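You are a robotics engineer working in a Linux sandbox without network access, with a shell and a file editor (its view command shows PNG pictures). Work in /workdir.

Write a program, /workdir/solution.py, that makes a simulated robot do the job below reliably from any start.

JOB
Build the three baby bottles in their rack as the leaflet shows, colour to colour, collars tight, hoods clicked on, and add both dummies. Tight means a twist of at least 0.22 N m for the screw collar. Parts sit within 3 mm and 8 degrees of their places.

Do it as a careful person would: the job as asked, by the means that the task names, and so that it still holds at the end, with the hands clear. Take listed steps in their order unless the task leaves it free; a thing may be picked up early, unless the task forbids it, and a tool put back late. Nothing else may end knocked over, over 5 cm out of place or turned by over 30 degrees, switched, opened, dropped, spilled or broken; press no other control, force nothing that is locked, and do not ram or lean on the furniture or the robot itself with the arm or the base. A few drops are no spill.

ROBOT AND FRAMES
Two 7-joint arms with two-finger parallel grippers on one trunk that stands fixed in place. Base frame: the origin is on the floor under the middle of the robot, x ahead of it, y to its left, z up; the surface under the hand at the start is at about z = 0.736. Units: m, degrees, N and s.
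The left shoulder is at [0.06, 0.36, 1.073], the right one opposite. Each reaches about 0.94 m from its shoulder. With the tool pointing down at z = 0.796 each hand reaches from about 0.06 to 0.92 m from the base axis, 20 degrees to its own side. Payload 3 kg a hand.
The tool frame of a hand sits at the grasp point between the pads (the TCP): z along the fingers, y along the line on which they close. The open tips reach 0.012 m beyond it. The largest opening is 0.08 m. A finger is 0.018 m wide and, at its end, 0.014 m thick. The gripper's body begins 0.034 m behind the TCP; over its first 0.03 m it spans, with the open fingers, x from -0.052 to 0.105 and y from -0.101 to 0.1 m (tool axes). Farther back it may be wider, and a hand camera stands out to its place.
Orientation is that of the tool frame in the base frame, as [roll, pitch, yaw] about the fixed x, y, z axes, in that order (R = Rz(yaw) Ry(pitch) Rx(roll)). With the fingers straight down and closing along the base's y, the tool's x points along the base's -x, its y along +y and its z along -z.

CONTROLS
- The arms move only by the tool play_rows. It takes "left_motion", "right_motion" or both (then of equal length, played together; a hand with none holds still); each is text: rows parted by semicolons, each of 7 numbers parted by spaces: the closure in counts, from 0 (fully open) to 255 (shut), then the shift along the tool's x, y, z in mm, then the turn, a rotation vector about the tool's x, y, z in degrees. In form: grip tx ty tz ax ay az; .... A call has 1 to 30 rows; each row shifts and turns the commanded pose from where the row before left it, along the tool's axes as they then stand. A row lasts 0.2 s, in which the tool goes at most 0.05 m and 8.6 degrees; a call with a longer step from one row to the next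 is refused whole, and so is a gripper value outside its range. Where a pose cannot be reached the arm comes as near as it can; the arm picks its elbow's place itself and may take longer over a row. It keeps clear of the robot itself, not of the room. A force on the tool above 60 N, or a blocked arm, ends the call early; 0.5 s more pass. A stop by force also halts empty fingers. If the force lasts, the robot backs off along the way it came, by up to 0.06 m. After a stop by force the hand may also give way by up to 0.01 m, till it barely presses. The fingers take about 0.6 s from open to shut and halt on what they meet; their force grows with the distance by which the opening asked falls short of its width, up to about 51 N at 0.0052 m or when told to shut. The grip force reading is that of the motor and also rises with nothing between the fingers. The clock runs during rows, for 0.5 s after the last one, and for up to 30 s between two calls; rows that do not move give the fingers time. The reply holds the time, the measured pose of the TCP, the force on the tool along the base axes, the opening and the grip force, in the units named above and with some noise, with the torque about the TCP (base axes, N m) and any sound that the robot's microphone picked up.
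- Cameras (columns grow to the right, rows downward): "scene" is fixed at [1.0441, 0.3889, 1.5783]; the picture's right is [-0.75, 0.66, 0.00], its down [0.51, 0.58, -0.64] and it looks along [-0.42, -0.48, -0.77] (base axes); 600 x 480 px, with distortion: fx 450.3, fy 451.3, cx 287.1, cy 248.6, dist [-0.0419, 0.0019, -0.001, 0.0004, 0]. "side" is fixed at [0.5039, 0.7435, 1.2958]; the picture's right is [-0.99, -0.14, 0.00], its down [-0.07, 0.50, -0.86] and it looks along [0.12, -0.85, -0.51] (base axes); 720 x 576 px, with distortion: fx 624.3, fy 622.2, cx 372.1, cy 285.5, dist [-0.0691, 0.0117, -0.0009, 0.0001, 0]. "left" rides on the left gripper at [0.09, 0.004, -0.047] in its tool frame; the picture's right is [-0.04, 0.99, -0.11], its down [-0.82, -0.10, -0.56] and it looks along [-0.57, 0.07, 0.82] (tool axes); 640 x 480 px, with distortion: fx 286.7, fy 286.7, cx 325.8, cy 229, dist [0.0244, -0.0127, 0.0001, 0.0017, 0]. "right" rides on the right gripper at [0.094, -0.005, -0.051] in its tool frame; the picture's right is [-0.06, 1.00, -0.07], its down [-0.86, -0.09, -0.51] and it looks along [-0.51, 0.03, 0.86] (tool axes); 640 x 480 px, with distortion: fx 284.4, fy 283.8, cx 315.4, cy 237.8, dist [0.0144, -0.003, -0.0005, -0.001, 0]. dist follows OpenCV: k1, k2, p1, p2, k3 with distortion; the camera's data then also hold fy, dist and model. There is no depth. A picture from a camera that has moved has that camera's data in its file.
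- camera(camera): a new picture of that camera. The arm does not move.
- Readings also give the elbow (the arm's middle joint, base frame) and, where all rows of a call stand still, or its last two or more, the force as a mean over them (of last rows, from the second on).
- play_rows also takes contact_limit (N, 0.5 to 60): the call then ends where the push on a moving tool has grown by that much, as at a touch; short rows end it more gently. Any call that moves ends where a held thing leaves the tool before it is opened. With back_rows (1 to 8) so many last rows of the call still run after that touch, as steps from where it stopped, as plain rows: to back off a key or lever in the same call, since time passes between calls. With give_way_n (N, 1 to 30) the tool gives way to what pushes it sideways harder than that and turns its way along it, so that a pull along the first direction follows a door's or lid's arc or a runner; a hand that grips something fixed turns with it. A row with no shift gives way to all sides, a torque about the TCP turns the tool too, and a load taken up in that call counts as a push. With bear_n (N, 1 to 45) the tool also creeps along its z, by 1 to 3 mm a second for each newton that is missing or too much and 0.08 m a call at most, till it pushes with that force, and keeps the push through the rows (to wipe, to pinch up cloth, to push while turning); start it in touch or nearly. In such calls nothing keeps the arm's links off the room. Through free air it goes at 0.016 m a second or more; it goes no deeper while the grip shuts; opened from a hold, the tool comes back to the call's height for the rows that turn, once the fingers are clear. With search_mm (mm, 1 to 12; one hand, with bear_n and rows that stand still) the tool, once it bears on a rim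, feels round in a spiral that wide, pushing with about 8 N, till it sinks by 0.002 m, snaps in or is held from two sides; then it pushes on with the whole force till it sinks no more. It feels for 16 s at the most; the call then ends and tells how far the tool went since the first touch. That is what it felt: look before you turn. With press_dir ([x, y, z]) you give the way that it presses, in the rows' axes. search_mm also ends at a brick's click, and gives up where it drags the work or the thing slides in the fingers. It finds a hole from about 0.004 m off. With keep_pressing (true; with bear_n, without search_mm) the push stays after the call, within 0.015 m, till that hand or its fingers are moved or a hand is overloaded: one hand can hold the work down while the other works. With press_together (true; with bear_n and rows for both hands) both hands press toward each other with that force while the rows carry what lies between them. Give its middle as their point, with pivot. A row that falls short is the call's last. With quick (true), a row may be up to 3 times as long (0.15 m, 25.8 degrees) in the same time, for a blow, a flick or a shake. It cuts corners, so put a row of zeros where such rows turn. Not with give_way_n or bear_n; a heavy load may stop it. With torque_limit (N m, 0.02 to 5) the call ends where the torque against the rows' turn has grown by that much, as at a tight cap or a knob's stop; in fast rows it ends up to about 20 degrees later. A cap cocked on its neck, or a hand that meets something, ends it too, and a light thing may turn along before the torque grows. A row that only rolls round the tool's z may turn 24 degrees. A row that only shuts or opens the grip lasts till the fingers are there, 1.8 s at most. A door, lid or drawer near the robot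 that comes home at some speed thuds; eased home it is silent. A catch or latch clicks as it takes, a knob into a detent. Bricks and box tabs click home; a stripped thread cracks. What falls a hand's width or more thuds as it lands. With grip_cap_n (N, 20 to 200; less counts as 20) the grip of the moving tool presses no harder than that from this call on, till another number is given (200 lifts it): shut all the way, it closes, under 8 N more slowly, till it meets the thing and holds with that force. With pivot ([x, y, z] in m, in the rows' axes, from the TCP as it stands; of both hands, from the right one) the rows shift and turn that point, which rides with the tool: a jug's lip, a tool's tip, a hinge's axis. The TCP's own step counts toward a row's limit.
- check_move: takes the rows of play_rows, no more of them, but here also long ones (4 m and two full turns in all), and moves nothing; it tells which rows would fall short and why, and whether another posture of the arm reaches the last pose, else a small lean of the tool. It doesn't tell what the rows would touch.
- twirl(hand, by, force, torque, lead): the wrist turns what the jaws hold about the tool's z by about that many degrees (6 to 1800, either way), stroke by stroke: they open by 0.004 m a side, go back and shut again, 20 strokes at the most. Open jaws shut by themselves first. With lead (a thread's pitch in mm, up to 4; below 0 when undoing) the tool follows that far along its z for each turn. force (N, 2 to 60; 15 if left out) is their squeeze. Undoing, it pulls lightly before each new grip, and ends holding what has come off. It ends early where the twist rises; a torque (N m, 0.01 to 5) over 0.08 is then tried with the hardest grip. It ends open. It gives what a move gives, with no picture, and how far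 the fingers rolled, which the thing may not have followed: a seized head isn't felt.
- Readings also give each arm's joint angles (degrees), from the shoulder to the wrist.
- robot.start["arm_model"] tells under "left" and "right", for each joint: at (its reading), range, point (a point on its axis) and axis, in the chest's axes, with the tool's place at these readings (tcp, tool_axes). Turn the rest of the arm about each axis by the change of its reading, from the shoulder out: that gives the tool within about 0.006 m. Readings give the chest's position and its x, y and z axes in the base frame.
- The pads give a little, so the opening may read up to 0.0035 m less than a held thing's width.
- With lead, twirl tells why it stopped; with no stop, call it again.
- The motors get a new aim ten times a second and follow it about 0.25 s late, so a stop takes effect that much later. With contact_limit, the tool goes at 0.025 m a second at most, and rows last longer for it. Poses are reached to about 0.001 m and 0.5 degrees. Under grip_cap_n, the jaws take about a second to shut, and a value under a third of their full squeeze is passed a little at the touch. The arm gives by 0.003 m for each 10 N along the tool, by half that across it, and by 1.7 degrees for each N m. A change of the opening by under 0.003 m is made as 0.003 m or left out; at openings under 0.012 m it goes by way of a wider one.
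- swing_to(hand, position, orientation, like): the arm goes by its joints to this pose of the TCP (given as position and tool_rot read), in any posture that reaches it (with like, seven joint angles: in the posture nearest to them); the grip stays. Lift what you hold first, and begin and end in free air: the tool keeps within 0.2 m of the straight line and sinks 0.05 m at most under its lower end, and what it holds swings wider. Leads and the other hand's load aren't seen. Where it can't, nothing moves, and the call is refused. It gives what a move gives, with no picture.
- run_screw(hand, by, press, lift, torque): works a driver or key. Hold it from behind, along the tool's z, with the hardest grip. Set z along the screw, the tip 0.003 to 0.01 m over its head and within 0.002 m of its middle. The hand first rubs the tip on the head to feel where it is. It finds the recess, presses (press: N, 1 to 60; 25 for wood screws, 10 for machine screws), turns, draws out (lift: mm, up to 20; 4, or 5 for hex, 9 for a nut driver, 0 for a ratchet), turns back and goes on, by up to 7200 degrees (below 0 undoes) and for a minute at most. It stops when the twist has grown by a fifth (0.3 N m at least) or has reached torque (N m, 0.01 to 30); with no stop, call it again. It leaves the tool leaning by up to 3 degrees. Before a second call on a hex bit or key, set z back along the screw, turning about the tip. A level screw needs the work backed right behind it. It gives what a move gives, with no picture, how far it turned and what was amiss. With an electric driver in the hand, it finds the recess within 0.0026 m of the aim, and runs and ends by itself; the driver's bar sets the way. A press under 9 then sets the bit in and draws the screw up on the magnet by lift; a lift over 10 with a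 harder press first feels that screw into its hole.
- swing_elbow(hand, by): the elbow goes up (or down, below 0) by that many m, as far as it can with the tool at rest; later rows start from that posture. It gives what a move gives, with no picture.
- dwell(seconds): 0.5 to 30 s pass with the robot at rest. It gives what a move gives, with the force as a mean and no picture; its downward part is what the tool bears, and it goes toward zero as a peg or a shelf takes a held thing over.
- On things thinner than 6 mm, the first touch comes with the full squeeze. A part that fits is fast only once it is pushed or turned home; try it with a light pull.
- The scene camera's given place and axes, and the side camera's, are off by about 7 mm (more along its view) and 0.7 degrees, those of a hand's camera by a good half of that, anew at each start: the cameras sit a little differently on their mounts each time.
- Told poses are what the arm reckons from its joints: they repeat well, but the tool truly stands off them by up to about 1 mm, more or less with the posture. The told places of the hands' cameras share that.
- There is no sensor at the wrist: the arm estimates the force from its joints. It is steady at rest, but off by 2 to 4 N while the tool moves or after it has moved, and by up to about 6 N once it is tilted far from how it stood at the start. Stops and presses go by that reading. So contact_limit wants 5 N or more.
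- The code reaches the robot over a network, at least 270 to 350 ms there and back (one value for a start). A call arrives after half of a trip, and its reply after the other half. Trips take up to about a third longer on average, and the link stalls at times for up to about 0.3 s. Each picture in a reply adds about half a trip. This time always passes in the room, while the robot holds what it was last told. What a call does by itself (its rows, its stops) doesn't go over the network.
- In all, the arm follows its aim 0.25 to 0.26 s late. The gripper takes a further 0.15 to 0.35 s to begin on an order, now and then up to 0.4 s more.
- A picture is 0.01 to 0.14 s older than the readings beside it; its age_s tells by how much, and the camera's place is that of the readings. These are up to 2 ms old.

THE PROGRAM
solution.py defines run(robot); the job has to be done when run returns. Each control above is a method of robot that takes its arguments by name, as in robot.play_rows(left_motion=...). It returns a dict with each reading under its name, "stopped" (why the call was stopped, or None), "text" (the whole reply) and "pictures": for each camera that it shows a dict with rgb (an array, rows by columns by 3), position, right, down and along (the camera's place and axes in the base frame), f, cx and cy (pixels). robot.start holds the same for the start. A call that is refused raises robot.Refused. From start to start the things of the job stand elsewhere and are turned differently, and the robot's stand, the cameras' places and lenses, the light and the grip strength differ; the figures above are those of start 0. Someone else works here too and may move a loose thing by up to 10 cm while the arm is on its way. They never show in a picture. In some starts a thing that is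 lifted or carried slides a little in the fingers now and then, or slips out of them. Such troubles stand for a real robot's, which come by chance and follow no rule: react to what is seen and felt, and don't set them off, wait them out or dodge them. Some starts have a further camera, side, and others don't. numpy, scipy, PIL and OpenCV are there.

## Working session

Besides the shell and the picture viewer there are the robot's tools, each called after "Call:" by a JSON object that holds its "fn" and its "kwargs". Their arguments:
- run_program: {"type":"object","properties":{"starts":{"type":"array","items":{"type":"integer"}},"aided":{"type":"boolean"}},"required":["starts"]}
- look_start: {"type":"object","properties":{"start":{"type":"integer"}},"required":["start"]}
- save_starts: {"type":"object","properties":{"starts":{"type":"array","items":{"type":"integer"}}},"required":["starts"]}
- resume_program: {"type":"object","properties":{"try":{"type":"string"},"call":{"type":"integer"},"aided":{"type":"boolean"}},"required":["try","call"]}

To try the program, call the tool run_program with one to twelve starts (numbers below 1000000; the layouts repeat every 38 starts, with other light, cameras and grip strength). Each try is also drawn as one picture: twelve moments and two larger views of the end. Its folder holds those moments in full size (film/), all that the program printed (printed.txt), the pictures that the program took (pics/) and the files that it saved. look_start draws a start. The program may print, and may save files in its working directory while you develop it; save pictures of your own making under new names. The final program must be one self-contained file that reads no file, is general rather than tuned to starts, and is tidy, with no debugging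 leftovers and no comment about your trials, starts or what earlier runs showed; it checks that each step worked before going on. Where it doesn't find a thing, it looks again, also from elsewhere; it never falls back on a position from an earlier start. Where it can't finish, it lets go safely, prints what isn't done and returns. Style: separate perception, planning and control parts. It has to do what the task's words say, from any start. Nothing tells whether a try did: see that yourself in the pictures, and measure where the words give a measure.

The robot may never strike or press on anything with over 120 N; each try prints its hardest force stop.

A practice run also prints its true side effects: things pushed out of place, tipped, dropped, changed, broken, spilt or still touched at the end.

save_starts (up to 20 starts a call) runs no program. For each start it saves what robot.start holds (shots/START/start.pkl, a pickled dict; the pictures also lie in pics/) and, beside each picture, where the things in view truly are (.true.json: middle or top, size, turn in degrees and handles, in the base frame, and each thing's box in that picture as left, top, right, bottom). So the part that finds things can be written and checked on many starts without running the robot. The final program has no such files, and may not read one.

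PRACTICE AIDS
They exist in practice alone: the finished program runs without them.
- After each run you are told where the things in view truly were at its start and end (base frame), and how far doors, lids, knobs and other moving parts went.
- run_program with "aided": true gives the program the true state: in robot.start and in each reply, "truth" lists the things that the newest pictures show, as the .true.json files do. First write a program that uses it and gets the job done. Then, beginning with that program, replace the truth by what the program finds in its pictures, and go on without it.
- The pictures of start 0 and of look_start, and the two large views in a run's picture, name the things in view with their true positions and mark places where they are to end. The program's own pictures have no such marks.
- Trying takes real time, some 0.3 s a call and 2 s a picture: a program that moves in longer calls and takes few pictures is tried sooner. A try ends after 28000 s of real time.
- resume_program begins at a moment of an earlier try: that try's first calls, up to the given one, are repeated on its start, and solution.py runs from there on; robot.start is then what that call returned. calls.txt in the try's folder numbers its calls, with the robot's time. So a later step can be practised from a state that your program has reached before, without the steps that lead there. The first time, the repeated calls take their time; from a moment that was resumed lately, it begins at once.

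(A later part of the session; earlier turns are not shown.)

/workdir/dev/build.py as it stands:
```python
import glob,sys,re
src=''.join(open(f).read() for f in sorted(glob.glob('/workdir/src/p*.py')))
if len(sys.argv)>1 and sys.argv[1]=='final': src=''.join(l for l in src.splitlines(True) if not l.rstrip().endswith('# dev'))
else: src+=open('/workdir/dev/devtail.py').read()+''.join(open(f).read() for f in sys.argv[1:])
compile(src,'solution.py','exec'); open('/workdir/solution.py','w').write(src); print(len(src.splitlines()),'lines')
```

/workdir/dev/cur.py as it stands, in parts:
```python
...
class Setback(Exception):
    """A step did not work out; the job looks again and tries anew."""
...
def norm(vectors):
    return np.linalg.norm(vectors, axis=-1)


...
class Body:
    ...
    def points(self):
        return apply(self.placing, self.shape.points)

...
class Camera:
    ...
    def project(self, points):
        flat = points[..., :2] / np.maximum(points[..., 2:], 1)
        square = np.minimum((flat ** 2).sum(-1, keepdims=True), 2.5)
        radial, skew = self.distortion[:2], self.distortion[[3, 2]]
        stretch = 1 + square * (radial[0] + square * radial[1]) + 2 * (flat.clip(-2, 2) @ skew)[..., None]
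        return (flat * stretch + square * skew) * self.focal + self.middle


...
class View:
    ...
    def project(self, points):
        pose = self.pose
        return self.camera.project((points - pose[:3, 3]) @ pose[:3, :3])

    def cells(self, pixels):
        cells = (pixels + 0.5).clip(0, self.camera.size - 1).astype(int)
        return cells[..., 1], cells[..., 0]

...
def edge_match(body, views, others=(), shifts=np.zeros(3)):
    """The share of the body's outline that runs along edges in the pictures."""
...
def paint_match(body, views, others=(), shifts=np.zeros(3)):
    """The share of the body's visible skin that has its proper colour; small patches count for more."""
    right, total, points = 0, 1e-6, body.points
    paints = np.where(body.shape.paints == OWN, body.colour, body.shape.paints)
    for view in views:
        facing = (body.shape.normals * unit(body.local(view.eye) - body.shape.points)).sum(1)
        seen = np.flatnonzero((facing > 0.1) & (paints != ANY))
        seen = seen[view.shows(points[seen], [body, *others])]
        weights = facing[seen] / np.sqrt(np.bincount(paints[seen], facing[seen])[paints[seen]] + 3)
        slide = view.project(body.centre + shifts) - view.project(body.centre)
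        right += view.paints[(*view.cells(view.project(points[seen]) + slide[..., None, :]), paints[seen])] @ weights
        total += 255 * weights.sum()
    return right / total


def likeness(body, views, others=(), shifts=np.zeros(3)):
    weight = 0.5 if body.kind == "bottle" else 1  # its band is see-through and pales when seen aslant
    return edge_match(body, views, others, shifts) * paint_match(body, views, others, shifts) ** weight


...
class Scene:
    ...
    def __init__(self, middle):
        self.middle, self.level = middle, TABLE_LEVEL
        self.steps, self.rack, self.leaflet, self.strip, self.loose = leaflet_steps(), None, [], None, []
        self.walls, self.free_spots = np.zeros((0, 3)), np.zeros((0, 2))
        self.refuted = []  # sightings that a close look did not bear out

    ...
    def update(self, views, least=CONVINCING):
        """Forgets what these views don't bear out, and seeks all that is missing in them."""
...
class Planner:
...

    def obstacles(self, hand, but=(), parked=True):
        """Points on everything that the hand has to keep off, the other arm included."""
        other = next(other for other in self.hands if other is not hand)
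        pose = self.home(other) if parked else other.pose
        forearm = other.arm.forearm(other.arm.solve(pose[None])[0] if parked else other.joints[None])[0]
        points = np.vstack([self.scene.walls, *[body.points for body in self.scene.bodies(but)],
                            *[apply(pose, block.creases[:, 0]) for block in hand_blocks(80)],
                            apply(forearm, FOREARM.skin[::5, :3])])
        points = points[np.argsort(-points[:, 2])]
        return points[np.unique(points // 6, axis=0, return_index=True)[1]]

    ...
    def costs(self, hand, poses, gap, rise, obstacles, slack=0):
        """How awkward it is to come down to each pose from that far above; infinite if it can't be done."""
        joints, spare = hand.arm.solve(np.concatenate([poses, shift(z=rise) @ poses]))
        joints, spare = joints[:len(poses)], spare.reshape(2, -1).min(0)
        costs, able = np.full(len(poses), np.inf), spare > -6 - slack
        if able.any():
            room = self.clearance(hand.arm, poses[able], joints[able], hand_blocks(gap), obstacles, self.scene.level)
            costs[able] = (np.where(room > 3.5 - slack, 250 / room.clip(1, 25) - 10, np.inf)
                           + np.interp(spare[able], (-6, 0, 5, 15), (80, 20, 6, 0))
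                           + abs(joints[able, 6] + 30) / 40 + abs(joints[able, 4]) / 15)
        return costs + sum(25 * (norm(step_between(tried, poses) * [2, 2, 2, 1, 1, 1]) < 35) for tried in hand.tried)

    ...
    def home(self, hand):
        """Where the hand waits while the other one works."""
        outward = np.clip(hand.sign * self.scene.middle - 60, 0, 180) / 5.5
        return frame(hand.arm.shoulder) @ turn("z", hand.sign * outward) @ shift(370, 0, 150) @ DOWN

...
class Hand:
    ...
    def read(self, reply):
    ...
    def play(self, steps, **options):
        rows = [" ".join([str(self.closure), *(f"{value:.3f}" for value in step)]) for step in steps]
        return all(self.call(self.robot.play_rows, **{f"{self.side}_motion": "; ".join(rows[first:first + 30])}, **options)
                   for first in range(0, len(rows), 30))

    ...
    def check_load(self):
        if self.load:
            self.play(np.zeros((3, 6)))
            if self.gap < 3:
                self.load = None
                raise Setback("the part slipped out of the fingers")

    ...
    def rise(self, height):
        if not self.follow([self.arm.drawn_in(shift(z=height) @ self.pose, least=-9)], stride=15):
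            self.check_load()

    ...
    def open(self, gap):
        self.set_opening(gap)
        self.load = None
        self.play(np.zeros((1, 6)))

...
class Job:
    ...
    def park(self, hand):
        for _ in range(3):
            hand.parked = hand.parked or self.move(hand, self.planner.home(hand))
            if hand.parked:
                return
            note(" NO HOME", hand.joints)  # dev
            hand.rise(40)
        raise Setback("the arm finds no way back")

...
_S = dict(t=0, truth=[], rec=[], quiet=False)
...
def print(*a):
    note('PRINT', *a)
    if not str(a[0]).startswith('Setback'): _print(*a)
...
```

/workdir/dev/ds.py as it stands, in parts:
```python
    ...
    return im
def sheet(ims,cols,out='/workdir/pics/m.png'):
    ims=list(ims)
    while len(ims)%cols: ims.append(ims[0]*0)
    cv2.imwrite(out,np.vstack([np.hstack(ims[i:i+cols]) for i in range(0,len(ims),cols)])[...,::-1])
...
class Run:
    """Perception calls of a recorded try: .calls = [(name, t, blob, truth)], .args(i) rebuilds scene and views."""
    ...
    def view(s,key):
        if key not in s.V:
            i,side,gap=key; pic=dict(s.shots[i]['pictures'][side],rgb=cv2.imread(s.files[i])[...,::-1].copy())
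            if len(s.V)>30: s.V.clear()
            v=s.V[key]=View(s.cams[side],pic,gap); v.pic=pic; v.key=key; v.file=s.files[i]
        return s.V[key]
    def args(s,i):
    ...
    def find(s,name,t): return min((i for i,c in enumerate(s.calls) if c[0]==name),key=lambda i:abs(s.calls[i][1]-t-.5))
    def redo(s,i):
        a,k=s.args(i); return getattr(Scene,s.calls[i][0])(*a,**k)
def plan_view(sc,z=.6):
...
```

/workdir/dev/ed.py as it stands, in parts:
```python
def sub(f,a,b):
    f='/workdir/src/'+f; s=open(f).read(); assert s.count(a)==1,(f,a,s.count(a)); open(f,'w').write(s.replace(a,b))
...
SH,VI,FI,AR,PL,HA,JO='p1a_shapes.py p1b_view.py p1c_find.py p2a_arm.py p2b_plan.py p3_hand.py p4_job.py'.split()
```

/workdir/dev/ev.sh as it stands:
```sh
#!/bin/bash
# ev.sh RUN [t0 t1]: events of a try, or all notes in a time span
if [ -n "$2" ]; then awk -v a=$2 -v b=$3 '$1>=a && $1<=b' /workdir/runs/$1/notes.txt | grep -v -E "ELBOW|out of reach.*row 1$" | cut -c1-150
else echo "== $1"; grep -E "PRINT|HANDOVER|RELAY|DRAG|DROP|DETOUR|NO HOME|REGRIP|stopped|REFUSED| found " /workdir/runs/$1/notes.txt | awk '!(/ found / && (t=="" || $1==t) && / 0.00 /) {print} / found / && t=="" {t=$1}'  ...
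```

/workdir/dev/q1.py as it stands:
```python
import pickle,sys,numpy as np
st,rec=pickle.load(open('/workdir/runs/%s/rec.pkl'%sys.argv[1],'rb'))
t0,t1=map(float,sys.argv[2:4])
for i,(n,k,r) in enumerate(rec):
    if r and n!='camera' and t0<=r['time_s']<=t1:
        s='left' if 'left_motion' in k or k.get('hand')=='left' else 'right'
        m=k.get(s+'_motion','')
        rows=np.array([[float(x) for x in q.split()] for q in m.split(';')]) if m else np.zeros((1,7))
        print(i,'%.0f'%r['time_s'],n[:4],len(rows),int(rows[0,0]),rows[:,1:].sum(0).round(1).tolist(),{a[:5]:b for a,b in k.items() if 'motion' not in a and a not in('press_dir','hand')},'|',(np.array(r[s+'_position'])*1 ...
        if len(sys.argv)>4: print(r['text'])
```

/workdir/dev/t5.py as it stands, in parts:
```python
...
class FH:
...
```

```bash
cd /workdir/dev; sort -k2 -n /tmp/mem.log | tail -2; for s in 71 120 114 117 119; do ./ev.sh 035_start$s; done; grep -c CLINGS ../runs/035_*/notes.txt | grep -v ":0"
```

```text
17:46:56 3921 137
17:47:07 3933 137
== 035_start71
 102 found teat [453.3 376.0 754.0] 1.02 0.46 leans true[-0.3 -1.0 -1.0] t0
 149    >> stop 5 (left hand): the held thing left the tool
 150 ! bottle blue: the part slipped out of the fingers.
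 228 found blue bottle [464.8 306.7 788.9] 0.00 0.66 stands true[0.2 -0.7 -1.9] t0
 247  DETOUR 267.2 [58.8 54.8 -0.1 59.2 0.1 65.7 -33.3]
 247  NO HOME [58.8 54.8 -0.1 59.2 0.1 65.7 -33.3]
 251  NO HOME [58.7 53.6 0.0 58.3 0.0 67.7 -33.3]
 254  NO HOME [58.7 53.6 0.0 58.3 0.0 67.7 -33.3]
 257 ! bottle blue: the arm finds no way back.
 261  DETOUR 19.7 [58.7 53.6 0.0 58.3 0.0 67.7 -33.3]
 261  NO HOME [58.7 53.6 0.0 58.3 0.0 67.7 -33.3]
 264  NO HOME [58.7 53.6 0.0 58.3 0.0 67.7 -33.3]
 267  NO HOME [58.7 53.6 0.0 58.3 0.0 67.7 -33.3]
 270 ! bottle blue: the arm finds no way back.
 274  DETOUR 19.7 [58.7 53.6 0.0 58.3 0.0 67.7 -33.3]
 274  NO HOME [58.7 53.6 0.0 58.3 0.0 67.7 -33.3]
 278  NO HOME [58.7 53.6 0.0 58.3 0.0 67.7 -33.3]
 281  NO HOME [58.7 53.6 0.0 58.3 0.0 67.7 -33.3]
 284 ! bottle blue: the arm finds no way back.
 288  DETOUR 19.7 [58.7 53.6 0.0 58.3 0.0 67.7 -33.3]
 288  NO HOME [58.7 53.6 0.0 58.3 0.0 67.7 -33.3]
 291  NO HOME [58.7 53.6 0.0 58.3 0.0 67.7 -33.3]
 294  NO HOME [58.7 53.6 0.0 58.3 0.0 67.7 -33.3]
 297 ! bottle blue: the arm finds no way back.
 302  DETOUR 19.7 [58.7 53.6 0.0 58.3 0.0 67.7 -33.3]
 302  NO HOME [58.7 53.6 0.0 58.3 0.0 67.7 -33.3]
 305  NO HOME [58.7 53.6 0.0 58.3 0.0 67.7 -33.3]
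 308  NO HOME [58.7 53.6 0.0 58.3 0.0 67.7 -33.3]
 311 ! bottle blue: the arm finds no way back.
 311 PRINT Giving up: the hands can't be freed for another try.
 327 PRINT Not done: the bottle blue; the bottle at the green ring; the bottle at the yellow ring; the vent at the blue 
== 035_start120
 207 ! bottle yellow: the part is not where it was.
 285 found yellow bottle [930.4 138.8 789.8] 0.00 0.51 stands true[0.6 1.2 -0.8] t0
 310 ! bottle yellow: the part is not where it was.
 388 found yellow bottle [930.2 139.0 790.1] 0.00 0.26 leans true[0.8 1.0 -1.1] t0
 425 ! bottle yellow: the part is not where it was.
 501 ! bottle yellow: the part is nowhere to be seen.
 621 found yellow bottle [930.5 139.0 790.0] 0.00 0.20 leans true[0.5 1.0 -1.0] t0
 648 ! bottle yellow: the part is not where it was.
 724 ! bottle yellow: the part is nowhere to be seen.
 928 ! collar blue: the part is not where it was.
 946 found blue collar [831.3 162.2 750.1] 0.00 0.60 stands true[0.7 0.8 0.9] t0
1503 ! bottle yellow: the part is nowhere to be seen.
1633 found vent [793.7 -241.6 768.4] 0.00 0.56 stands true[1.3 1.6 -0.4] t0
1633 found yellow bottle [872.5 -342.5 770.6] 92.7 0.14 leans 
1676 ! bottle yellow: no hand gets at the part.
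1765 ! bottle yellow: the part is nowhere to be seen.
1915 ! bottle yellow: the part is nowhere to be seen.
2027 ! bottle yellow: the part is nowhere to be seen.
2107 PRINT Not done: the bottle yellow; the vent at the yellow ring; the teat at the yellow ring; the collar at the yell
== 035_start114
 563 ! collar green: the fingers missed the part.
 583 found green collar [585.1 -363.0 748.6] 0.00 0.63 stands true[-0.1 0.0 -0.6] t0
1107 PRINT All three bottles are built and both dummies are in.
== 035_start117
  89 RELAY hood left 50.6 28 [540.0 -140.1 759.2]
 168    >> stop 26 (left hand): the held thing left the tool
 169 ! bottle blue: the part slipped out of the fingers.
 227    >> stop 4 (left hand): the held thing left the tool
 228    >> stop 1 (left hand): the held thing left the tool
 235 ! bottle yellow: the part slipped out of the fingers.
 251 found yellow bottle [850.1 133.7 795.0] 0.00 0.53 stands true[-0.1 1.3 -4.0] t0
 291 ! bottle yellow: the part does not sit right.
1010    >> stop 8 (right hand): the held thing left the tool
1012  DETOUR 574.5 [6.3 33.6 -8.6 96.6 2.3 62.3 -40.0]
1024 ! hood blue: the part slipped out of the fingers.
1123 found blue hood [706.8 -228.4 762.0] 111.4 0.60 lies true[0.2 -1.6 -2.0] t113
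1123 HANDOVER hood right 43.6 -110 111.4
1435 PRINT All three bottles are built and both dummies are in.
== 035_start119
 594 ! collar green: the part is not where it was.
 612 found green collar [637.3 -189.8 751.4] 0.00 0.64 stands true[-0.3 -0.2 -0.4] t0
1056    >> stop 14 (right hand): the held thing left the tool
1057 ! dummy 2: the part slipped out of the fingers.
1071 found dummy [907.4 -318.3 756.9] 133.7 0.44 lies true[-0.4 0.3 0.1] t132
1071 HANDOVER dummy right 76.0 -120 133.7
1204 PRINT All three bottles are built and both dummies are in.
../runs/035_start117/notes.txt:1
```

```bash
cd /workdir/dev; export OMP_NUM_THREADS=1 OPENBLAS_NUM_THREADS=1; ./ev.sh 035_start71 100 258; python3 q1.py 035_start71 140 256 | cut -c1-170; cat > k14.py <<'EOF'
from ds import *
from t5 import FH
R=Run('035_start71'); i=R.find('update',228); (sc,views),k=R.args(i); sc.update(views)
im=plan_view(sc); cv2.imwrite('/workdir/pics/m.png',im); print(sc.middle)
EOF
python3 k14.py
```

```text
 102  calibrated [503.6 43.0 751.8] 1.00 [76.4 76.4 76.4 66.3 63.6]
 102 found green bottle [766.3 341.6 789.0] 0.00 0.72 stands true[-0.3 -0.6 -2.0] t0
 102 found dummy [574.5 -312.7 755.8] 0.00 0.71 stands true[0.5 -0.3 -0.8] t0
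 102 found yellow hood [393.4 -196.2 753.0] 0.00 0.67 stands 
 102 found dummy [481.0 -129.2 755.6] 0.00 0.64 stands true[-0.0 0.2 -0.6] t0
 102 found green hood [509.4 156.4 753.5] 0.00 0.63 stands true[-0.4 -0.4 0.5] t0
 102 found blue hood [380.1 -267.1 753.1] 0.00 0.62 stands true[0.9 0.1 0.9] t0
 102 found yellow collar [587.0 218.7 747.2] 0.00 0.61 stands 
 102 found teat [550.0 428.4 752.7] 0.00 0.61 stands true[1.0 -0.4 0.3] t0
 102 found green collar [686.2 -439.0 746.1] 0.00 0.60 stands true[0.8 0.0 -0.1] t0
 102 found teat [795.8 445.6 754.4] 0.00 0.60 stands true[0.2 -0.6 -1.4] t0
 102 found blue bottle [464.4 306.7 788.8] 0.00 0.59 stands true[-0.4 -0.7 -1.8] t0
 102 found yellow bottle [718.9 202.8 788.7] 0.00 0.59 stands true[-0.9 -0.8 -1.7] t0
 102 found blue collar [491.1 -233.3 746.6] 0.00 0.57 stands true[0.9 0.3 -0.6] t0
 102 found vent [739.9 -231.1 765.0] 0.00 0.54 stands true[0.1 0.1 -1.0] t0
 102 found vent [715.7 -49.5 765.0] 0.00 0.44 stands true[0.3 -0.5 -1.0] t0
 102 found vent [439.0 -324.4 765.2] 0.00 0.43 stands true[1.0 -0.6 -1.2] t0
 102 found teat [453.3 376.0 754.0] 1.02 0.46 leans true[-0.3 -1.0 -1.0] t0
 102 shift 39.0
 102 the bottle at the blue ring left 3.81 lean 5
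 138  track blue bottle [0.3 -0.6 -0.8] 0.00 0.75
 147  grip 33.1 35.3 [0.2 -1.9 0.4]
 149    >> stopped in row 5 (left hand): the held thing left the tool; the commanded pose is now the measured o 
 150 PRINT Setback with the bottle at the blue ring: the part slipped out of the fingers.
 169  rack [-0.2 -0.7 -0.3 -0.1] 0.62 
 169  track green hood [-0.5 -0.7 -0.3] 0.00 0.71
 169  track yellow collar [0.1 -0.3 -0.8] 0.00 0.69
 169  track teat [0.8 -0.1 0.0] 0.00 0.64
 169  track teat [-0.3 -0.3 -0.7] 0.00 0.48
 228  rack [0.2 0.6 0.1 0.1] 0.56 
 228  track green bottle [-0.1 0.4 0.3] 0.00 0.74
 228  track dummy [0.2 -0.1 0.1] 0.00 0.69
 228  track yellow hood [0.4 0.1 0.4] 0.00 0.68
 228  track dummy [-0.4 -0.0 0.5] 0.00 0.68
 228  track blue hood [0.3 0.2 0.4] 0.00 0.69
 228  track green collar [0.2 0.1 0.4] 0.00 0.59
 228  track teat [-0.4 0.2 0.1] 0.00 0.61
 228  track yellow bottle [-0.2 0.0 -0.4] 0.00 0.59
 228  track blue collar [0.1 0.0 -0.2] 0.00 0.58
 228  track vent [0.2 0.0 0.0] 0.00 0.54
 228  track vent [-0.2 -0.2 -0.2] 0.00 0.50
 228  track vent [0.5 -0.2 0.0] 0.00 0.42
 228  track green hood [0.3 0.5 0.3] 0.00 0.61
 228  track yellow collar [-0.1 1.1 1.1] 0.00 0.66
 228  track teat [-0.2 0.4 0.9] 0.00 0.55
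 228  track teat [0.1 0.5 0.5] 0.00 0.44
 228  sight blue bottle [-0.0 -0.0 -0.3] 0.99 0.09 
 228 found blue bottle [464.8 306.7 788.9] 0.00 0.66 stands true[0.2 -0.7 -1.9] t0
 228 the bottle at the blue ring right 0.15 lean 0
 238  track blue bottle [-0.2 -0.7 -1.0] 0.00 0.67
 245  grip 33.5 35.3 [0.3 -0.5 0.9]
 247  DETOUR 267.2 [58.8 54.8 -0.1 59.2 0.1 65.7 -33.3]
 247  NO HOME [58.8 54.8 -0.1 59.2 0.1 65.7 -33.3]
 249    >> None right hand out of reach, approached as far as the arm can: row 2 (row 2: the arm would meet the other arm; short by 0.007 m and 0.0 de
 251  NO HOME [58.7 53.6 0.0 58.3 0.0 67.7 -33.3]
 252    >> None right hand out of reach, approached as far as the arm can: row 1 (row 1: the arm would meet the other arm; short by 0.013 m and 0.0 de
 254  NO HOME [58.7 53.6 0.0 58.3 0.0 67.7 -33.3]
 255    >> None right hand out of reach, approached as far as the arm can: row 1 (row 1: the arm would meet the other arm; short by 0.013 m and 0.0 de
 257 PRINT Setback with the bottle at the blue ring: the arm finds no way back.
51 141 play 5 92 [-3.5, -0.9, 41.0, 0.0, 0.1, -0.0] {} | [463.8, 305.4, 861.9] [-1.0, -1.2, 0.2] [0.15, -0.06, 0.06] 51.1 0.0 
52 144 play 7 92 [-2.3, 1.0, 19.7, -0.1, 0.0, -0.1] {'conta': 7} | [464.6, 306.2, 842.9] [0.8, -2.2, 0.7] [0.23, 0.08, -0.02] 51.1 0.1 
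53 145 play 1 92 [-0.1, -0.0, 0.8, -0.1, 0.0, 0.4] {} | [464.6, 306.1, 841.9] [0.2, -1.9, 0.4] [0.2, -0.11, -0.02] 51.1 0.1 
54 147 play 1 255 [0.0, 0.0, 0.0, 0.0, 0.0, 0.0] {'grip_': 22} | [464.6, 306.1, 841.8] [0.2, -1.9, 0.4] [0.2, -0.11, -0.02] 33.1 18.1 
55 149 play 5 255 [5.2, 0.0, -59.8, 0.0, 0.0, 0.0] {} | [464.4, 305.6, 901.8] [-0.7, -1.1, 0.0] [0.13, 0.07, -0.07] 22.7 0.1 stopped in row 5 (left hand): the held t
56 151 play 3 255 [0.0, 0.0, 0.0, 0.0, 0.0, 0.0] {} | [464.5, 305.6, 902.1] [-0.6, -1.2, 0.0] [0.12, 0.07, -0.05] 0.4 0.1 
57 152 play 1 215 [0.0, 0.0, 0.0, 0.0, 0.0, 0.0] {} | [464.5, 305.6, 902.1] [-0.6, -1.2, 0.0] [0.13, 0.07, -0.05] 12.6 0.1 
58 154 play 4 215 [4.5, 0.2, -49.8, 0.0, 0.0, 0.0] {} | [464.5, 305.6, 951.8] [-0.5, -1.8, -0.2] [0.05, 0.03, -0.07] 12.6 0.0 
59 159 play 16 0 [-14.6, 17.9, 6.0, -21.9, 5.0, 120.3] {} | [472.5, 301.6, 942.7] [0.2, -1.0, 1.0] [0.08, 0.14, 0.1] 79.9 0.1 
61 164 play 18 0 [30.0, -20.4, -22.0, 18.6, -4.2, -139.4] {} | [453.7, 320.5, 967.8] [-1.1, -1.4, 0.5] [0.28, -0.06, -0.18] 79.9 0.0 
63 169 play 16 0 [2.1, -22.0, 26.1, 17.7, 8.1, -119.1] {} | [458.9, 297.9, 942.9] [-1.2, -2.4, 0.8] [0.3, -0.14, 0.18] 79.9 0.1 
65 175 play 17 0 [259.8, -81.2, -53.4, -39.7, 2.2, 113.1] {} | [450.8, 51.1, 1082.7] [-0.4, -1.1, 0.3] [0.13, 0.0, -0.22] 79.9 0.1 
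67 178 play 7 0 [29.0, 241.9, 10.8, -6.4, 0.3, 18.9] {} | [456.5, 300.2, 1081.9] [-0.8, -1.8, 0.0] [0.09, -0.14, -0.05] 79.9 0.1 
69 183 play 13 0 [-88.5, 49.8, -25.2, -29.8, 7.9, 68.7] {} | [547.8, 250.1, 1072.2] [-1.7, -0.3, -0.2] [0.04, 0.07, -0.06] 79.9 0.0 
71 186 play 8 0 [89.3, 72.3, 50.4, -26.2, 1.3, 48.3] {} | [666.5, 313.5, 1070.2] [0.2, -2.0, 1.6] [0.15, 0.01, 0.02] 79.9 0.0 
73 189 play 7 0 [-122.6, 199.4, -77.8, -8.3, 0.0, 12.8] {} | [614.4, 73.7, 1071.7] [-0.2, -1.5, 2.1] [0.12, 0.17, 0.11] 79.9 0.0 
75 197 play 27 0 [324.7, -148.9, -115.3, 37.3, -1.8, -161.4] {} | [430.2, 360.5, 1221.7] [-0.9, -2.5, 1.1] [0.33, -0.07, -0.03] 79.9 0.0 
76 200 play 11 0 [-50.7, 352.0, 155.8, -0.1, 20.0, 0.3] {} | [450.7, -2.7, 1082.7] [0.8, -0.5, 0.9] [-0.04, 0.08, 0.02] 79.9 0.0 
78 203 play 7 0 [27.3, -242.5, 9.8, 6.5, 0.2, -19.1] {} | [457.4, -252.2, 1082.1] [0.7, 0.0, 1.8] [0.0, 0.1, 0.05] 79.9 0.1 
80 208 play 14 0 [-97.7, -51.4, -29.3, 29.5, 7.8, -68.9] {} | [557.2, -194.7, 1073.4] [0.3, -0.5, 0.7] [-0.06, 0.05, 0.0] 79.9 0.0 
82 211 play 8 0 [81.5, -74.3, 47.1, 26.7, 1.3, -48.1] {} | [672.2, -249.3, 1071.2] [0.4, -0.2, 1.1] [0.05, 0.18, 0.09] 79.9 0.0 
84 214 play 6 0 [-124.9, -199.2, -77.6, 7.9, 0.4, -12.8] {} | [618.0, -9.6, 1071.0] [-0.9, -0.6, 0.4] [0.1, 0.07, 0.08] 79.9 0.0 
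86 219 play 13 0 [-53.1, -124.4, 128.3, 2.0, -47.2, -40.6] {} | [587.2, 87.9, 928.1] [0.9, -0.2, 1.4] [0.11, 0.13, -0.03] 79.9 0.1 
88 223 play 13 0 [-31.6, 72.6, 15.3, -0.2, 26.1, 84.4] {} | [530.3, 35.4, 926.1] [0.1, 0.9, 1.2] [-0.04, 0.16, 0.11] 79.9 0.1 
90 228 play 15 0 [46.9, 67.9, 14.0, -13.6, -12.9, 100.0] {} | [435.7, -2.8, 908.9] [0.5, 0.6, 0.9] [0.02, 0.17, 0.04] 79.9 0.0 
92 238 play 10 92 [-259.6, 185.8, 6.9, 0.1, 0.1, -72.3] {} | [463.2, 307.0, 901.0] [0.8, -0.2, 1.6] [0.04, 0.04, 0.06] 51.1 0.0 
94 241 play 4 92 [0.9, -1.3, 38.8, -0.2, -0.4, 0.3] {} | [464.8, 306.1, 862.0] [0.1, -0.6, 1.6] [0.06, 0.12, 0.06] 51.1 0.0 
95 243 play 7 92 [0.1, 0.1, 20.8, 0.2, -0.1, 0.1] {'conta': 7} | [464.7, 306.1, 840.8] [0.1, -0.5, 0.8] [0.04, 0.08, 0.07] 51.1 0.1 
96 246 play 1 255 [0.0, 0.0, 0.0, 0.0, 0.0, 0.0] {'grip_': 22} | [464.8, 306.2, 841.0] [0.3, -0.5, 0.9] [0.03, 0.08, 0.06] 33.5 18.4 
97 248 play 4 255 [-0.3, -0.2, -60.0, 0.0, 0.0, 0.0] {} | [464.7, 306.2, 901.0] [0.8, 0.8, -0.6] [-0.05, 0.22, 0.09] 33.5 18.0 
98 250 play 3 255 [-0.2, -0.1, -40.0, 0.0, 0.0, 0.0] {} | [464.7, 306.5, 920.6] [0.2, 0.5, -0.2] [-0.1, 0.15, -0.05] 33.5 17.7 
99 251 play 3 255 [0.0, 0.0, 0.0, 0.0, 0.0, 0.0] {} | [464.6, 306.5, 920.7] [0.2, 0.4, -0.2] [-0.09, 0.15, -0.03] 33.5 17.8 
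100 253 play 3 255 [-0.2, -0.1, -40.0, 0.0, 0.0, 0.0] {} | [464.6, 306.6, 920.7] [0.3, 0.4, -0.2] [-0.09, 0.14, -0.05] 33.5 18.1 
101 254 play 3 255 [0.0, 0.0, 0.0, 0.0, 0.0, 0.0] {} | [464.6, 306.5, 920.7] [0.2, 0.4, -0.2] [-0.09, 0.13, -0.05] 33.5 18.2 
102 256 play 3 255 [-0.2, -0.1, -40.0, 0.0, 0.0, 0.0] {} | [464.6, 306.5, 920.7] [0.4, 0.4, -0.2] [-0.1, 0.15, -0.05] 33.5 17.8 
-1.5999999999999943
```

View /workdir/pics/m.png

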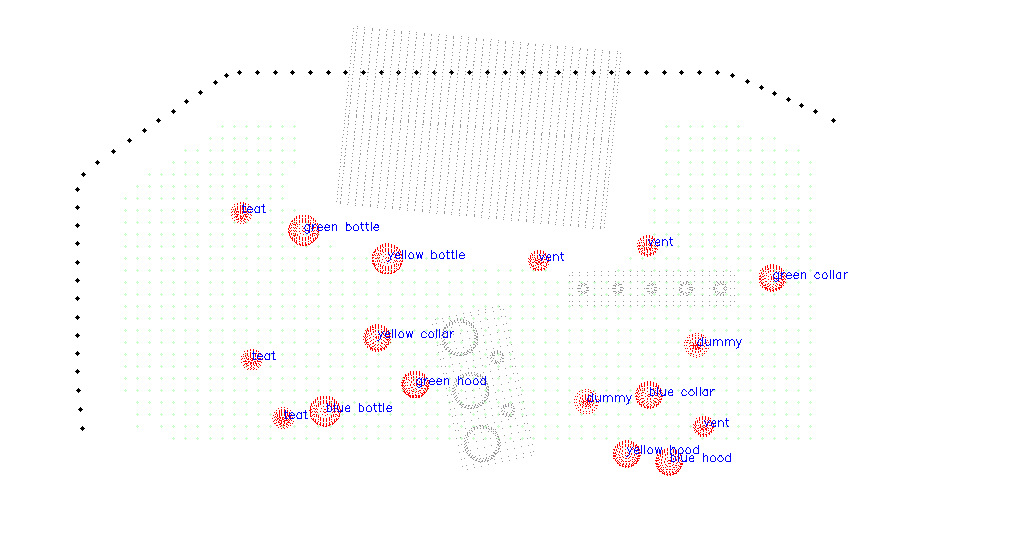

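```bash
cd /workdir/dev; export OMP_NUM_THREADS=1 OPENBLAS_NUM_THREADS=1; grep -E "yellow bottle|bottle at the yellow" ../runs/035_start120/notes.txt | cut -c1-130 | head -24; cat v1.py; python3 v1.py 035_start120 track:207 track:310
```

```text
  98 found yellow bottle [930.2 139.0 789.9] 0.00 0.58 stands true[0.8 1.0 -0.9] t0
 193 the bottle at the yellow ring left 60.0 lean 44
 207  track yellow bottle [0.2 1.2 0.2] 0.00 0.00
 207 PRINT Setback with the bottle at the yellow ring: the part is not where it was.
 285  sight yellow bottle [0.4 -0.0 -0.2] 0.36 0.03 
 285 found yellow bottle [930.4 138.8 789.8] 0.00 0.51 stands true[0.6 1.2 -0.8] t0
 285 the bottle at the yellow ring left 59.7 lean 44
 310  track yellow bottle [0.0 0.9 0.0] 0.00 0.00
 310 PRINT Setback with the bottle at the yellow ring: the part is not where it was.
 388  sight yellow bottle [-0.9 0.2 1.3] 0.42 0.03 
 388 found yellow bottle [930.2 139.0 790.1] 0.00 0.26 leans true[0.8 1.0 -1.1] t0
 388 the bottle at the yellow ring left 60.0 lean 44
 425  track yellow bottle [0.1 0.9 0.0] 0.00 0.00
 425 PRINT Setback with the bottle at the yellow ring: the part is not where it was.
 501  sight yellow bottle [-0.4 -0.2 1.4] 0.55 0.03 
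 501 PRINT Setback with the bottle at the yellow ring: the part is nowhere to be seen.
 540  sight yellow bottle [-0.7 -0.8 -0.2] 0.45 0.03 
 621  sight yellow bottle [0.2 -0.0 -1.3] 0.14 0.04 
 621 found yellow bottle [930.5 139.0 790.0] 0.00 0.20 leans true[0.5 1.0 -1.0] t0
 621 the bottle at the yellow ring left 56.8 lean 44
 648  track yellow bottle [-0.1 1.1 -0.1] 0.00 0.00
 648 PRINT Setback with the bottle at the yellow ring: the part is not where it was.
 724  sight yellow bottle [-0.3 -0.2 1.7] 0.35 0.03 
 724 PRINT Setback with the bottle at the yellow ring: the part is nowhere to be seen.
# v1.py RUN name:t[:viewindex][:zoom] ... -> sheet of the views of these perception calls
from ds import *
R=Run(sys.argv[1]); ims=[]
for a in sys.argv[2:]:
    a=a.split(':'); i=R.find(a[0],float(a[1])); args,k=R.args(i); sc=args[0]
    V=[v for x in args for v in (x if isinstance(x,list) else [x]) if isinstance(v,View)]; B=[x for x in args if isinstance(x,Body)]
    S=[sc.seat(x) for x in args if isinstance(x,Step)]
    v=V[int(a[2]) if len(a)>2 and a[2] else 0]; bodies=sc.loose+B+S
    print(R.calls[i][:2],len(V),[(b.name,b.centre) for b in B+S])
    z=float(a[3]) if len(a)>3 else 1
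    ims.append(draw(v,bodies,z,crop=((B+S)[0].centre if len(a)<5 else np.array(eval(a[4]),float),640,480) if z>1 else None))
sheet(ims,2)
('track', 207.4) 1 [('yellow bottle', array([930.2 , 138.99, 789.92]))]
('track', 310.7) 1 [('yellow bottle', array([930.43, 138.82, 789.81]))]
```

View /workdir/pics/m.png

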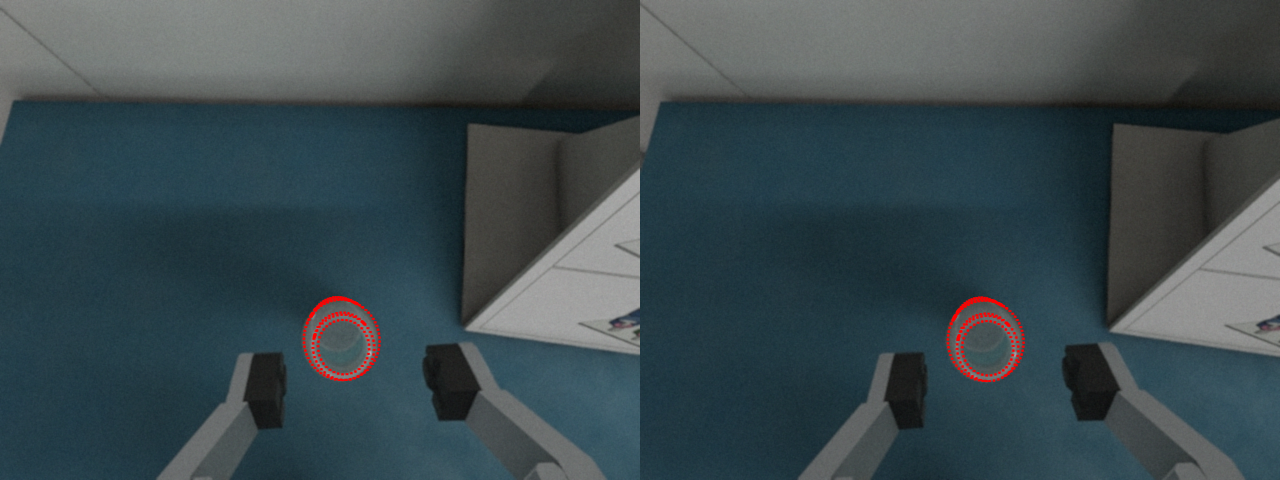

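```bash
cd /workdir/dev; export OMP_NUM_THREADS=1 OPENBLAS_NUM_THREADS=1; cat > e42.py <<'EOF'
from ed import *
sub(VI,'''        right += view.paints[(*view.cells(view.project(points[seen]) + slide[..., None, :]), paints[seen])] @ weights
        total += 255 * weights.sum()
    return right / total
''','''        right += view.paints[(*view.cells(view.project(points[seen]) + slide[..., None, :]), paints[seen])] @ weights / 255
        total += weights.sum()
    if body.kind == "bottle":  # its see-through band pales when seen aslant, and doesn't show at all from above
        return np.sqrt((right + 0.5) / (total + 1))
    return right / total
''')
sub(VI,'''    weight = 0.5 if body.kind == "bottle" else 1  # its band is see-through and pales when seen aslant
    return edge_match(body, views, others, shifts) * paint_match(body, views, others, shifts) ** weight
''','''    return edge_match(body, views, others, shifts) * paint_match(body, views, others, shifts)
''')
sub(PL,'''    def obstacles(self, hand, but=(), parked=True):
        """Points on everything that the hand has to keep off, the other arm included."""
        other = next(other for other in self.hands if other is not hand)
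''','''    def other(self, hand):
        return self.hands[hand is self.hands[0]]

    def obstacles(self, hand, but=(), parked=True):
        """Points on everything that the hand has to keep off, the other arm included."""
        other = self.other(hand)
''')
sub(PL,'''                           + np.interp(spare[able], (-6, 0, 5, 15), (80, 20, 6, 0))
''','''                           + np.interp(spare[able], (-6, 0, 5, 15), (80, 20, 6, 0))
                           + np.interp(norm((poses[able] - self.home(self.other(hand)))[:, :2, 3]), (120, 230), (60, 0))
''')
s=open(JO).read().replace("next(other for other in self.hands if other is not hand)","self.planner.other(hand)"); open(JO,'w').write(s)
sub(JO,'''            hand.rise(40)
        raise Setback("the arm finds no way back")''','''            self.planner.other(hand).rise(50)
            hand.rise(40)
        raise Setback("the arm finds no way back")''')
EOF
cat ed.py; python3 e42.py; cat > k15.py <<'EOF'
from ds import *
cur._S['echo']=1
R=Run('035_start120'); R.redo(R.find('track',207))
R=Run('035_start117'); R.redo(R.find('sighting',291))
EOF
python3 k15.py; ./ev.sh 035_start117 251 330; grep -B3 -A5 CLINGS ../runs/035_start117/notes.txt; ./ev.sh 035_start117 1000 1030; ./ev.sh 035_start114 545 565
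```

```text
def sub(f,a,b):
    f='/workdir/src/'+f; s=open(f).read(); assert s.count(a)==1,(f,a,s.count(a)); open(f,'w').write(s.replace(a,b))
def between(f,a,b,new):
    f='/workdir/src/'+f; s=open(f).read(); i=s.index(a); j=s.index(b,i) if b else len(s); open(f,'w').write(s[:i]+new+s[j:])
SH,VI,FI,AR,PL,HA,JO='p1a_shapes.py p1b_view.py p1c_find.py p2a_arm.py p2b_plan.py p3_hand.py p4_job.py'.split()
   0  track yellow bottle [0.2 1.2 0.2] 0.00 0.49
   0  sight yellow bottle [0.7 0.2 0.3] 0.34 0.26 
 251  rack [0.3 0.4 0.1 -0.0] 0.65 
 251  track blue collar [0.3 -0.1 -0.8] 0.00 0.65
 251  track dummy [0.6 0.1 0.4] 0.00 0.64
 251  track green hood [0.2 0.3 -1.1] 0.00 0.68
 251  track dummy [0.1 -0.3 -0.1] 0.00 0.62
 251  track vent [0.2 -0.1 0.1] 0.00 0.58
 251  sight yellow bottle [0.6 -0.1 0.2] 1.45 0.04 
 251  sight green bottle [-0.4 0.7 0.7] 0.18 0.61 true[-0.2 -0.1 -0.8] t0
 251  sight blue bottle [0.7 -0.3 0.4] 0.25 0.44 true[-0.3 -0.5 -0.5] t0
 251 found yellow bottle [850.1 133.7 795.0] 0.00 0.53 stands true[-0.1 1.3 -4.0] t0
 251 the bottle at the yellow ring left 11.1 lean 10
 265  track yellow bottle [1.1 1.4 -1.3] 0.00 0.57
 273  grip 31.9 33.8 [0.7 0.9 2.8]
 281  held yellow bottle [-2.5 -0.0 2.0] [0.1 -0.0] 0.46 true[1.0 0.1 0.6] t0
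 281  rack [0.1 -0.1 -0.0 -0.0] 0.65 
 284  held yellow bottle [-0.0 0.0 0.0] [-0.0 0.0] 0.58 true[0.6 0.1 0.5] t0
 284  rack [-0.2 0.0 -0.1 0.0] 0.62 
 288  down [0.3 -0.9 0.0] [0.7 -0.7 5.9] 31.5 
 291  rack [-0.0 -0.2 0.1 0.0] 0.46 
 291  sight yellow bottle [0.7 0.2 0.3] 0.34 0.14 true[-0.1 0.6 -0.3] t0
 291 PRINT Setback with the bottle at the yellow ring: the part does not sit right.
 310  rack [0.0 0.2 -0.0 -0.0] 0.52 
 310  track yellow hood [-0.2 -0.3 0.4] 0.00 0.69
 310  track teat [-0.3 -0.2 0.2] 0.00 0.62
 310  track blue collar [-0.2 -0.0 0.0] 0.00 0.66
 310  track dummy [0.1 0.1 -0.0] 0.00 0.67
 310  track green hood [-0.2 -0.2 -0.1] 0.00 0.67
 310  track dummy [-0.1 0.0 0.3] 0.00 0.67
 310  track vent [-0.3 0.0 0.4] 0.00 0.53
 310  sight yellow bottle [0.8 0.6 1.3] 0.08 0.47 true[-0.3 0.2 -1.3] t0
 310  sight green bottle [-0.4 0.3 1.4] 0.12 0.61 true[-0.2 0.1 -1.4] t0
 310  sight blue bottle [0.6 -0.4 1.5] 0.58 0.66 true[-0.2 0.4 -1.5] t0
 310 the vent at the blue ring left 0.16 lean 0
 316  track vent [-0.3 -0.9 0.2] 0.00 0.54
 323  grip 11.1 12.2 [-1.0 -1.1 2.3]
 330  held vent [-0.0 0.2 -0.4] [0.0 -0.1] 0.53 true[-0.1 -0.8 0.6] t0
 330  rack [-0.7 -0.2 0.3 0.0] 0.56 
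 330  aim bottle [-1.6 0.0 0.0] 0.40 0.64 true[0.7 -0.1 0.3] t0
1302  aim collar [0.1 0.5 0.0] 0.52 0.63 
1307  down [0.9 -0.4 1.5] [-1.9 0.3 7.3] 41.8 
1309  clings -8.66 8.00 0.53 
1309  CLINGS
1315  clings 0.47 8.00 0.51 
1317  rack [-0.3 0.1 0.1 -0.0] 0.62 
1317  sight yellow hood [0.9 0.4 1.1] 0.10 0.60 
1317  covers yellow hood 0.79 0.05
1326  press [1.6 -0.4 2.3] [-2.5 0.0 20.7] 
1005  grip 41.4 43.1 [0.2 -2.1 -0.6]
1010    >> stopped in row 8 (right hand): the held thing left the tool; the commanded pose is now the measured  heard: thud
1012  DETOUR 574.5 [6.3 33.6 -8.6 96.6 2.3 62.3 -40.0]
1021  held blue hood [0.3 -1.3 -1.0] [-0.0 -0.0] 0.00 
1024 PRINT Setback with the hood at the blue ring: the part slipped out of the fingers.
 550  track green collar [0.8 0.2 0.5] 0.00 0.67
 563  grip 0.00 44.6 [1.8 1.6 -0.8]
 563 PRINT Setback with the collar at the green ring: the fingers missed the part.Traceback (most recent call last):
  File "/workdir/dev/e42.py", line 29, in <module>
    s=open(JO).read().replace("next(other for other in self.hands if other is not hand)","self.planner.other(hand)"); open(JO,'w').write(s)
      ~~~~^^^^
FileNotFoundError: [Errno 2] No such file or directory: 'p4_job.py'
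```

```bash
cd /workdir/dev; export OMP_NUM_THREADS=1 OPENBLAS_NUM_THREADS=1; cat > e43.py <<'EOF'
from ed import *
f='/workdir/src/'+JO; s=open(f).read().replace("next(other for other in self.hands if other is not hand)","self.planner.other(hand)"); open(f,'w').write(s)
sub(JO,'''            hand.rise(40)
        raise Setback("the arm finds no way back")''','''            self.planner.other(hand).rise(50)
            hand.rise(40)
        raise Setback("the arm finds no way back")''')
sub(HA,'''            self.play(np.zeros((3, 6)))
            if self.gap < 3:''','''            self.play(np.zeros((8, 6)))
            if self.gap < 3:''')
EOF
python3 e43.py; cat a3.py; time python3 a3.py 035 2>&1 | cut -c1-200
```

```text
from ds import *
from multiprocessing import Pool
def one(d):
    r=Run(d); i=r.find('take_stock',90); a,k=r.args(i); t0=time.time(); cur._LINES.clear(); Scene.take_stock(*a); sc=a[0]
    old=[l.split('found ')[1] for l in open(d+'/notes.txt') if ' found ' in l and int(l[:4])<=r.calls[i][1]+1]
    oldp=np.array([[float(x) for x in l.split('[')[1].split(']')[0].split()] for l in old])
    return d[-7:],len(old),len(sc.loose),round(time.time()-t0),[(b.name,b.centre.round(),round(tilt_of(b.pose))) for b in sc.loose if norm(oldp-b.centre).min()>3 or tilt_of(b.pose)>1],[l[5:] for l in cur._LINES if 'found' in l and 'stands' not in l]
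if __name__=='__main__':
    for r in Pool(2).imap(one,sorted(glob.glob('/workdir/runs/'+sys.argv[1]+'_start*'))): print(r)
('tart114', 17, 17, 17, [], [])
('tart115', 17, 17, 84, [], ['found teat [590.4 447.8 766.9] 0.48 0.45 leans ', 'found vent [513.0 -42.9 780.3] 0.00 0.41 leans ', 'found yellow collar [377.5 -181.7 762.5] 0.00 0.38 leans '])
('tart116', 17, 17, 17, [], [])
('tart117', 17, 17, 17, [], [])
('tart118', 17, 17, 21, [('dummy', array([ 860., -349.,  757.]), 131)], ['found dummy [860.1 -349.0 757.4] 131.0 0.63 lies '])
('tart119', 17, 17, 17, [], [])
('tart120', 17, 17, 17, [], [])
('tart121', 17, 17, 18, [], [])
('start21', 17, 17, 19, [], [])
('start64', 17, 17, 18, [], [])
('start66', 17, 17, 19, [], [])
('start71', 17, 17, 37, [], ['found teat [453.3 376.0 754.0] 1.00 0.46 leans '])
real	2m58.907s
user	5m18.944s
sys	0m3.085s
```

```bash
cd /workdir/dev; python3 build.py
```

```text
2149 lines
```

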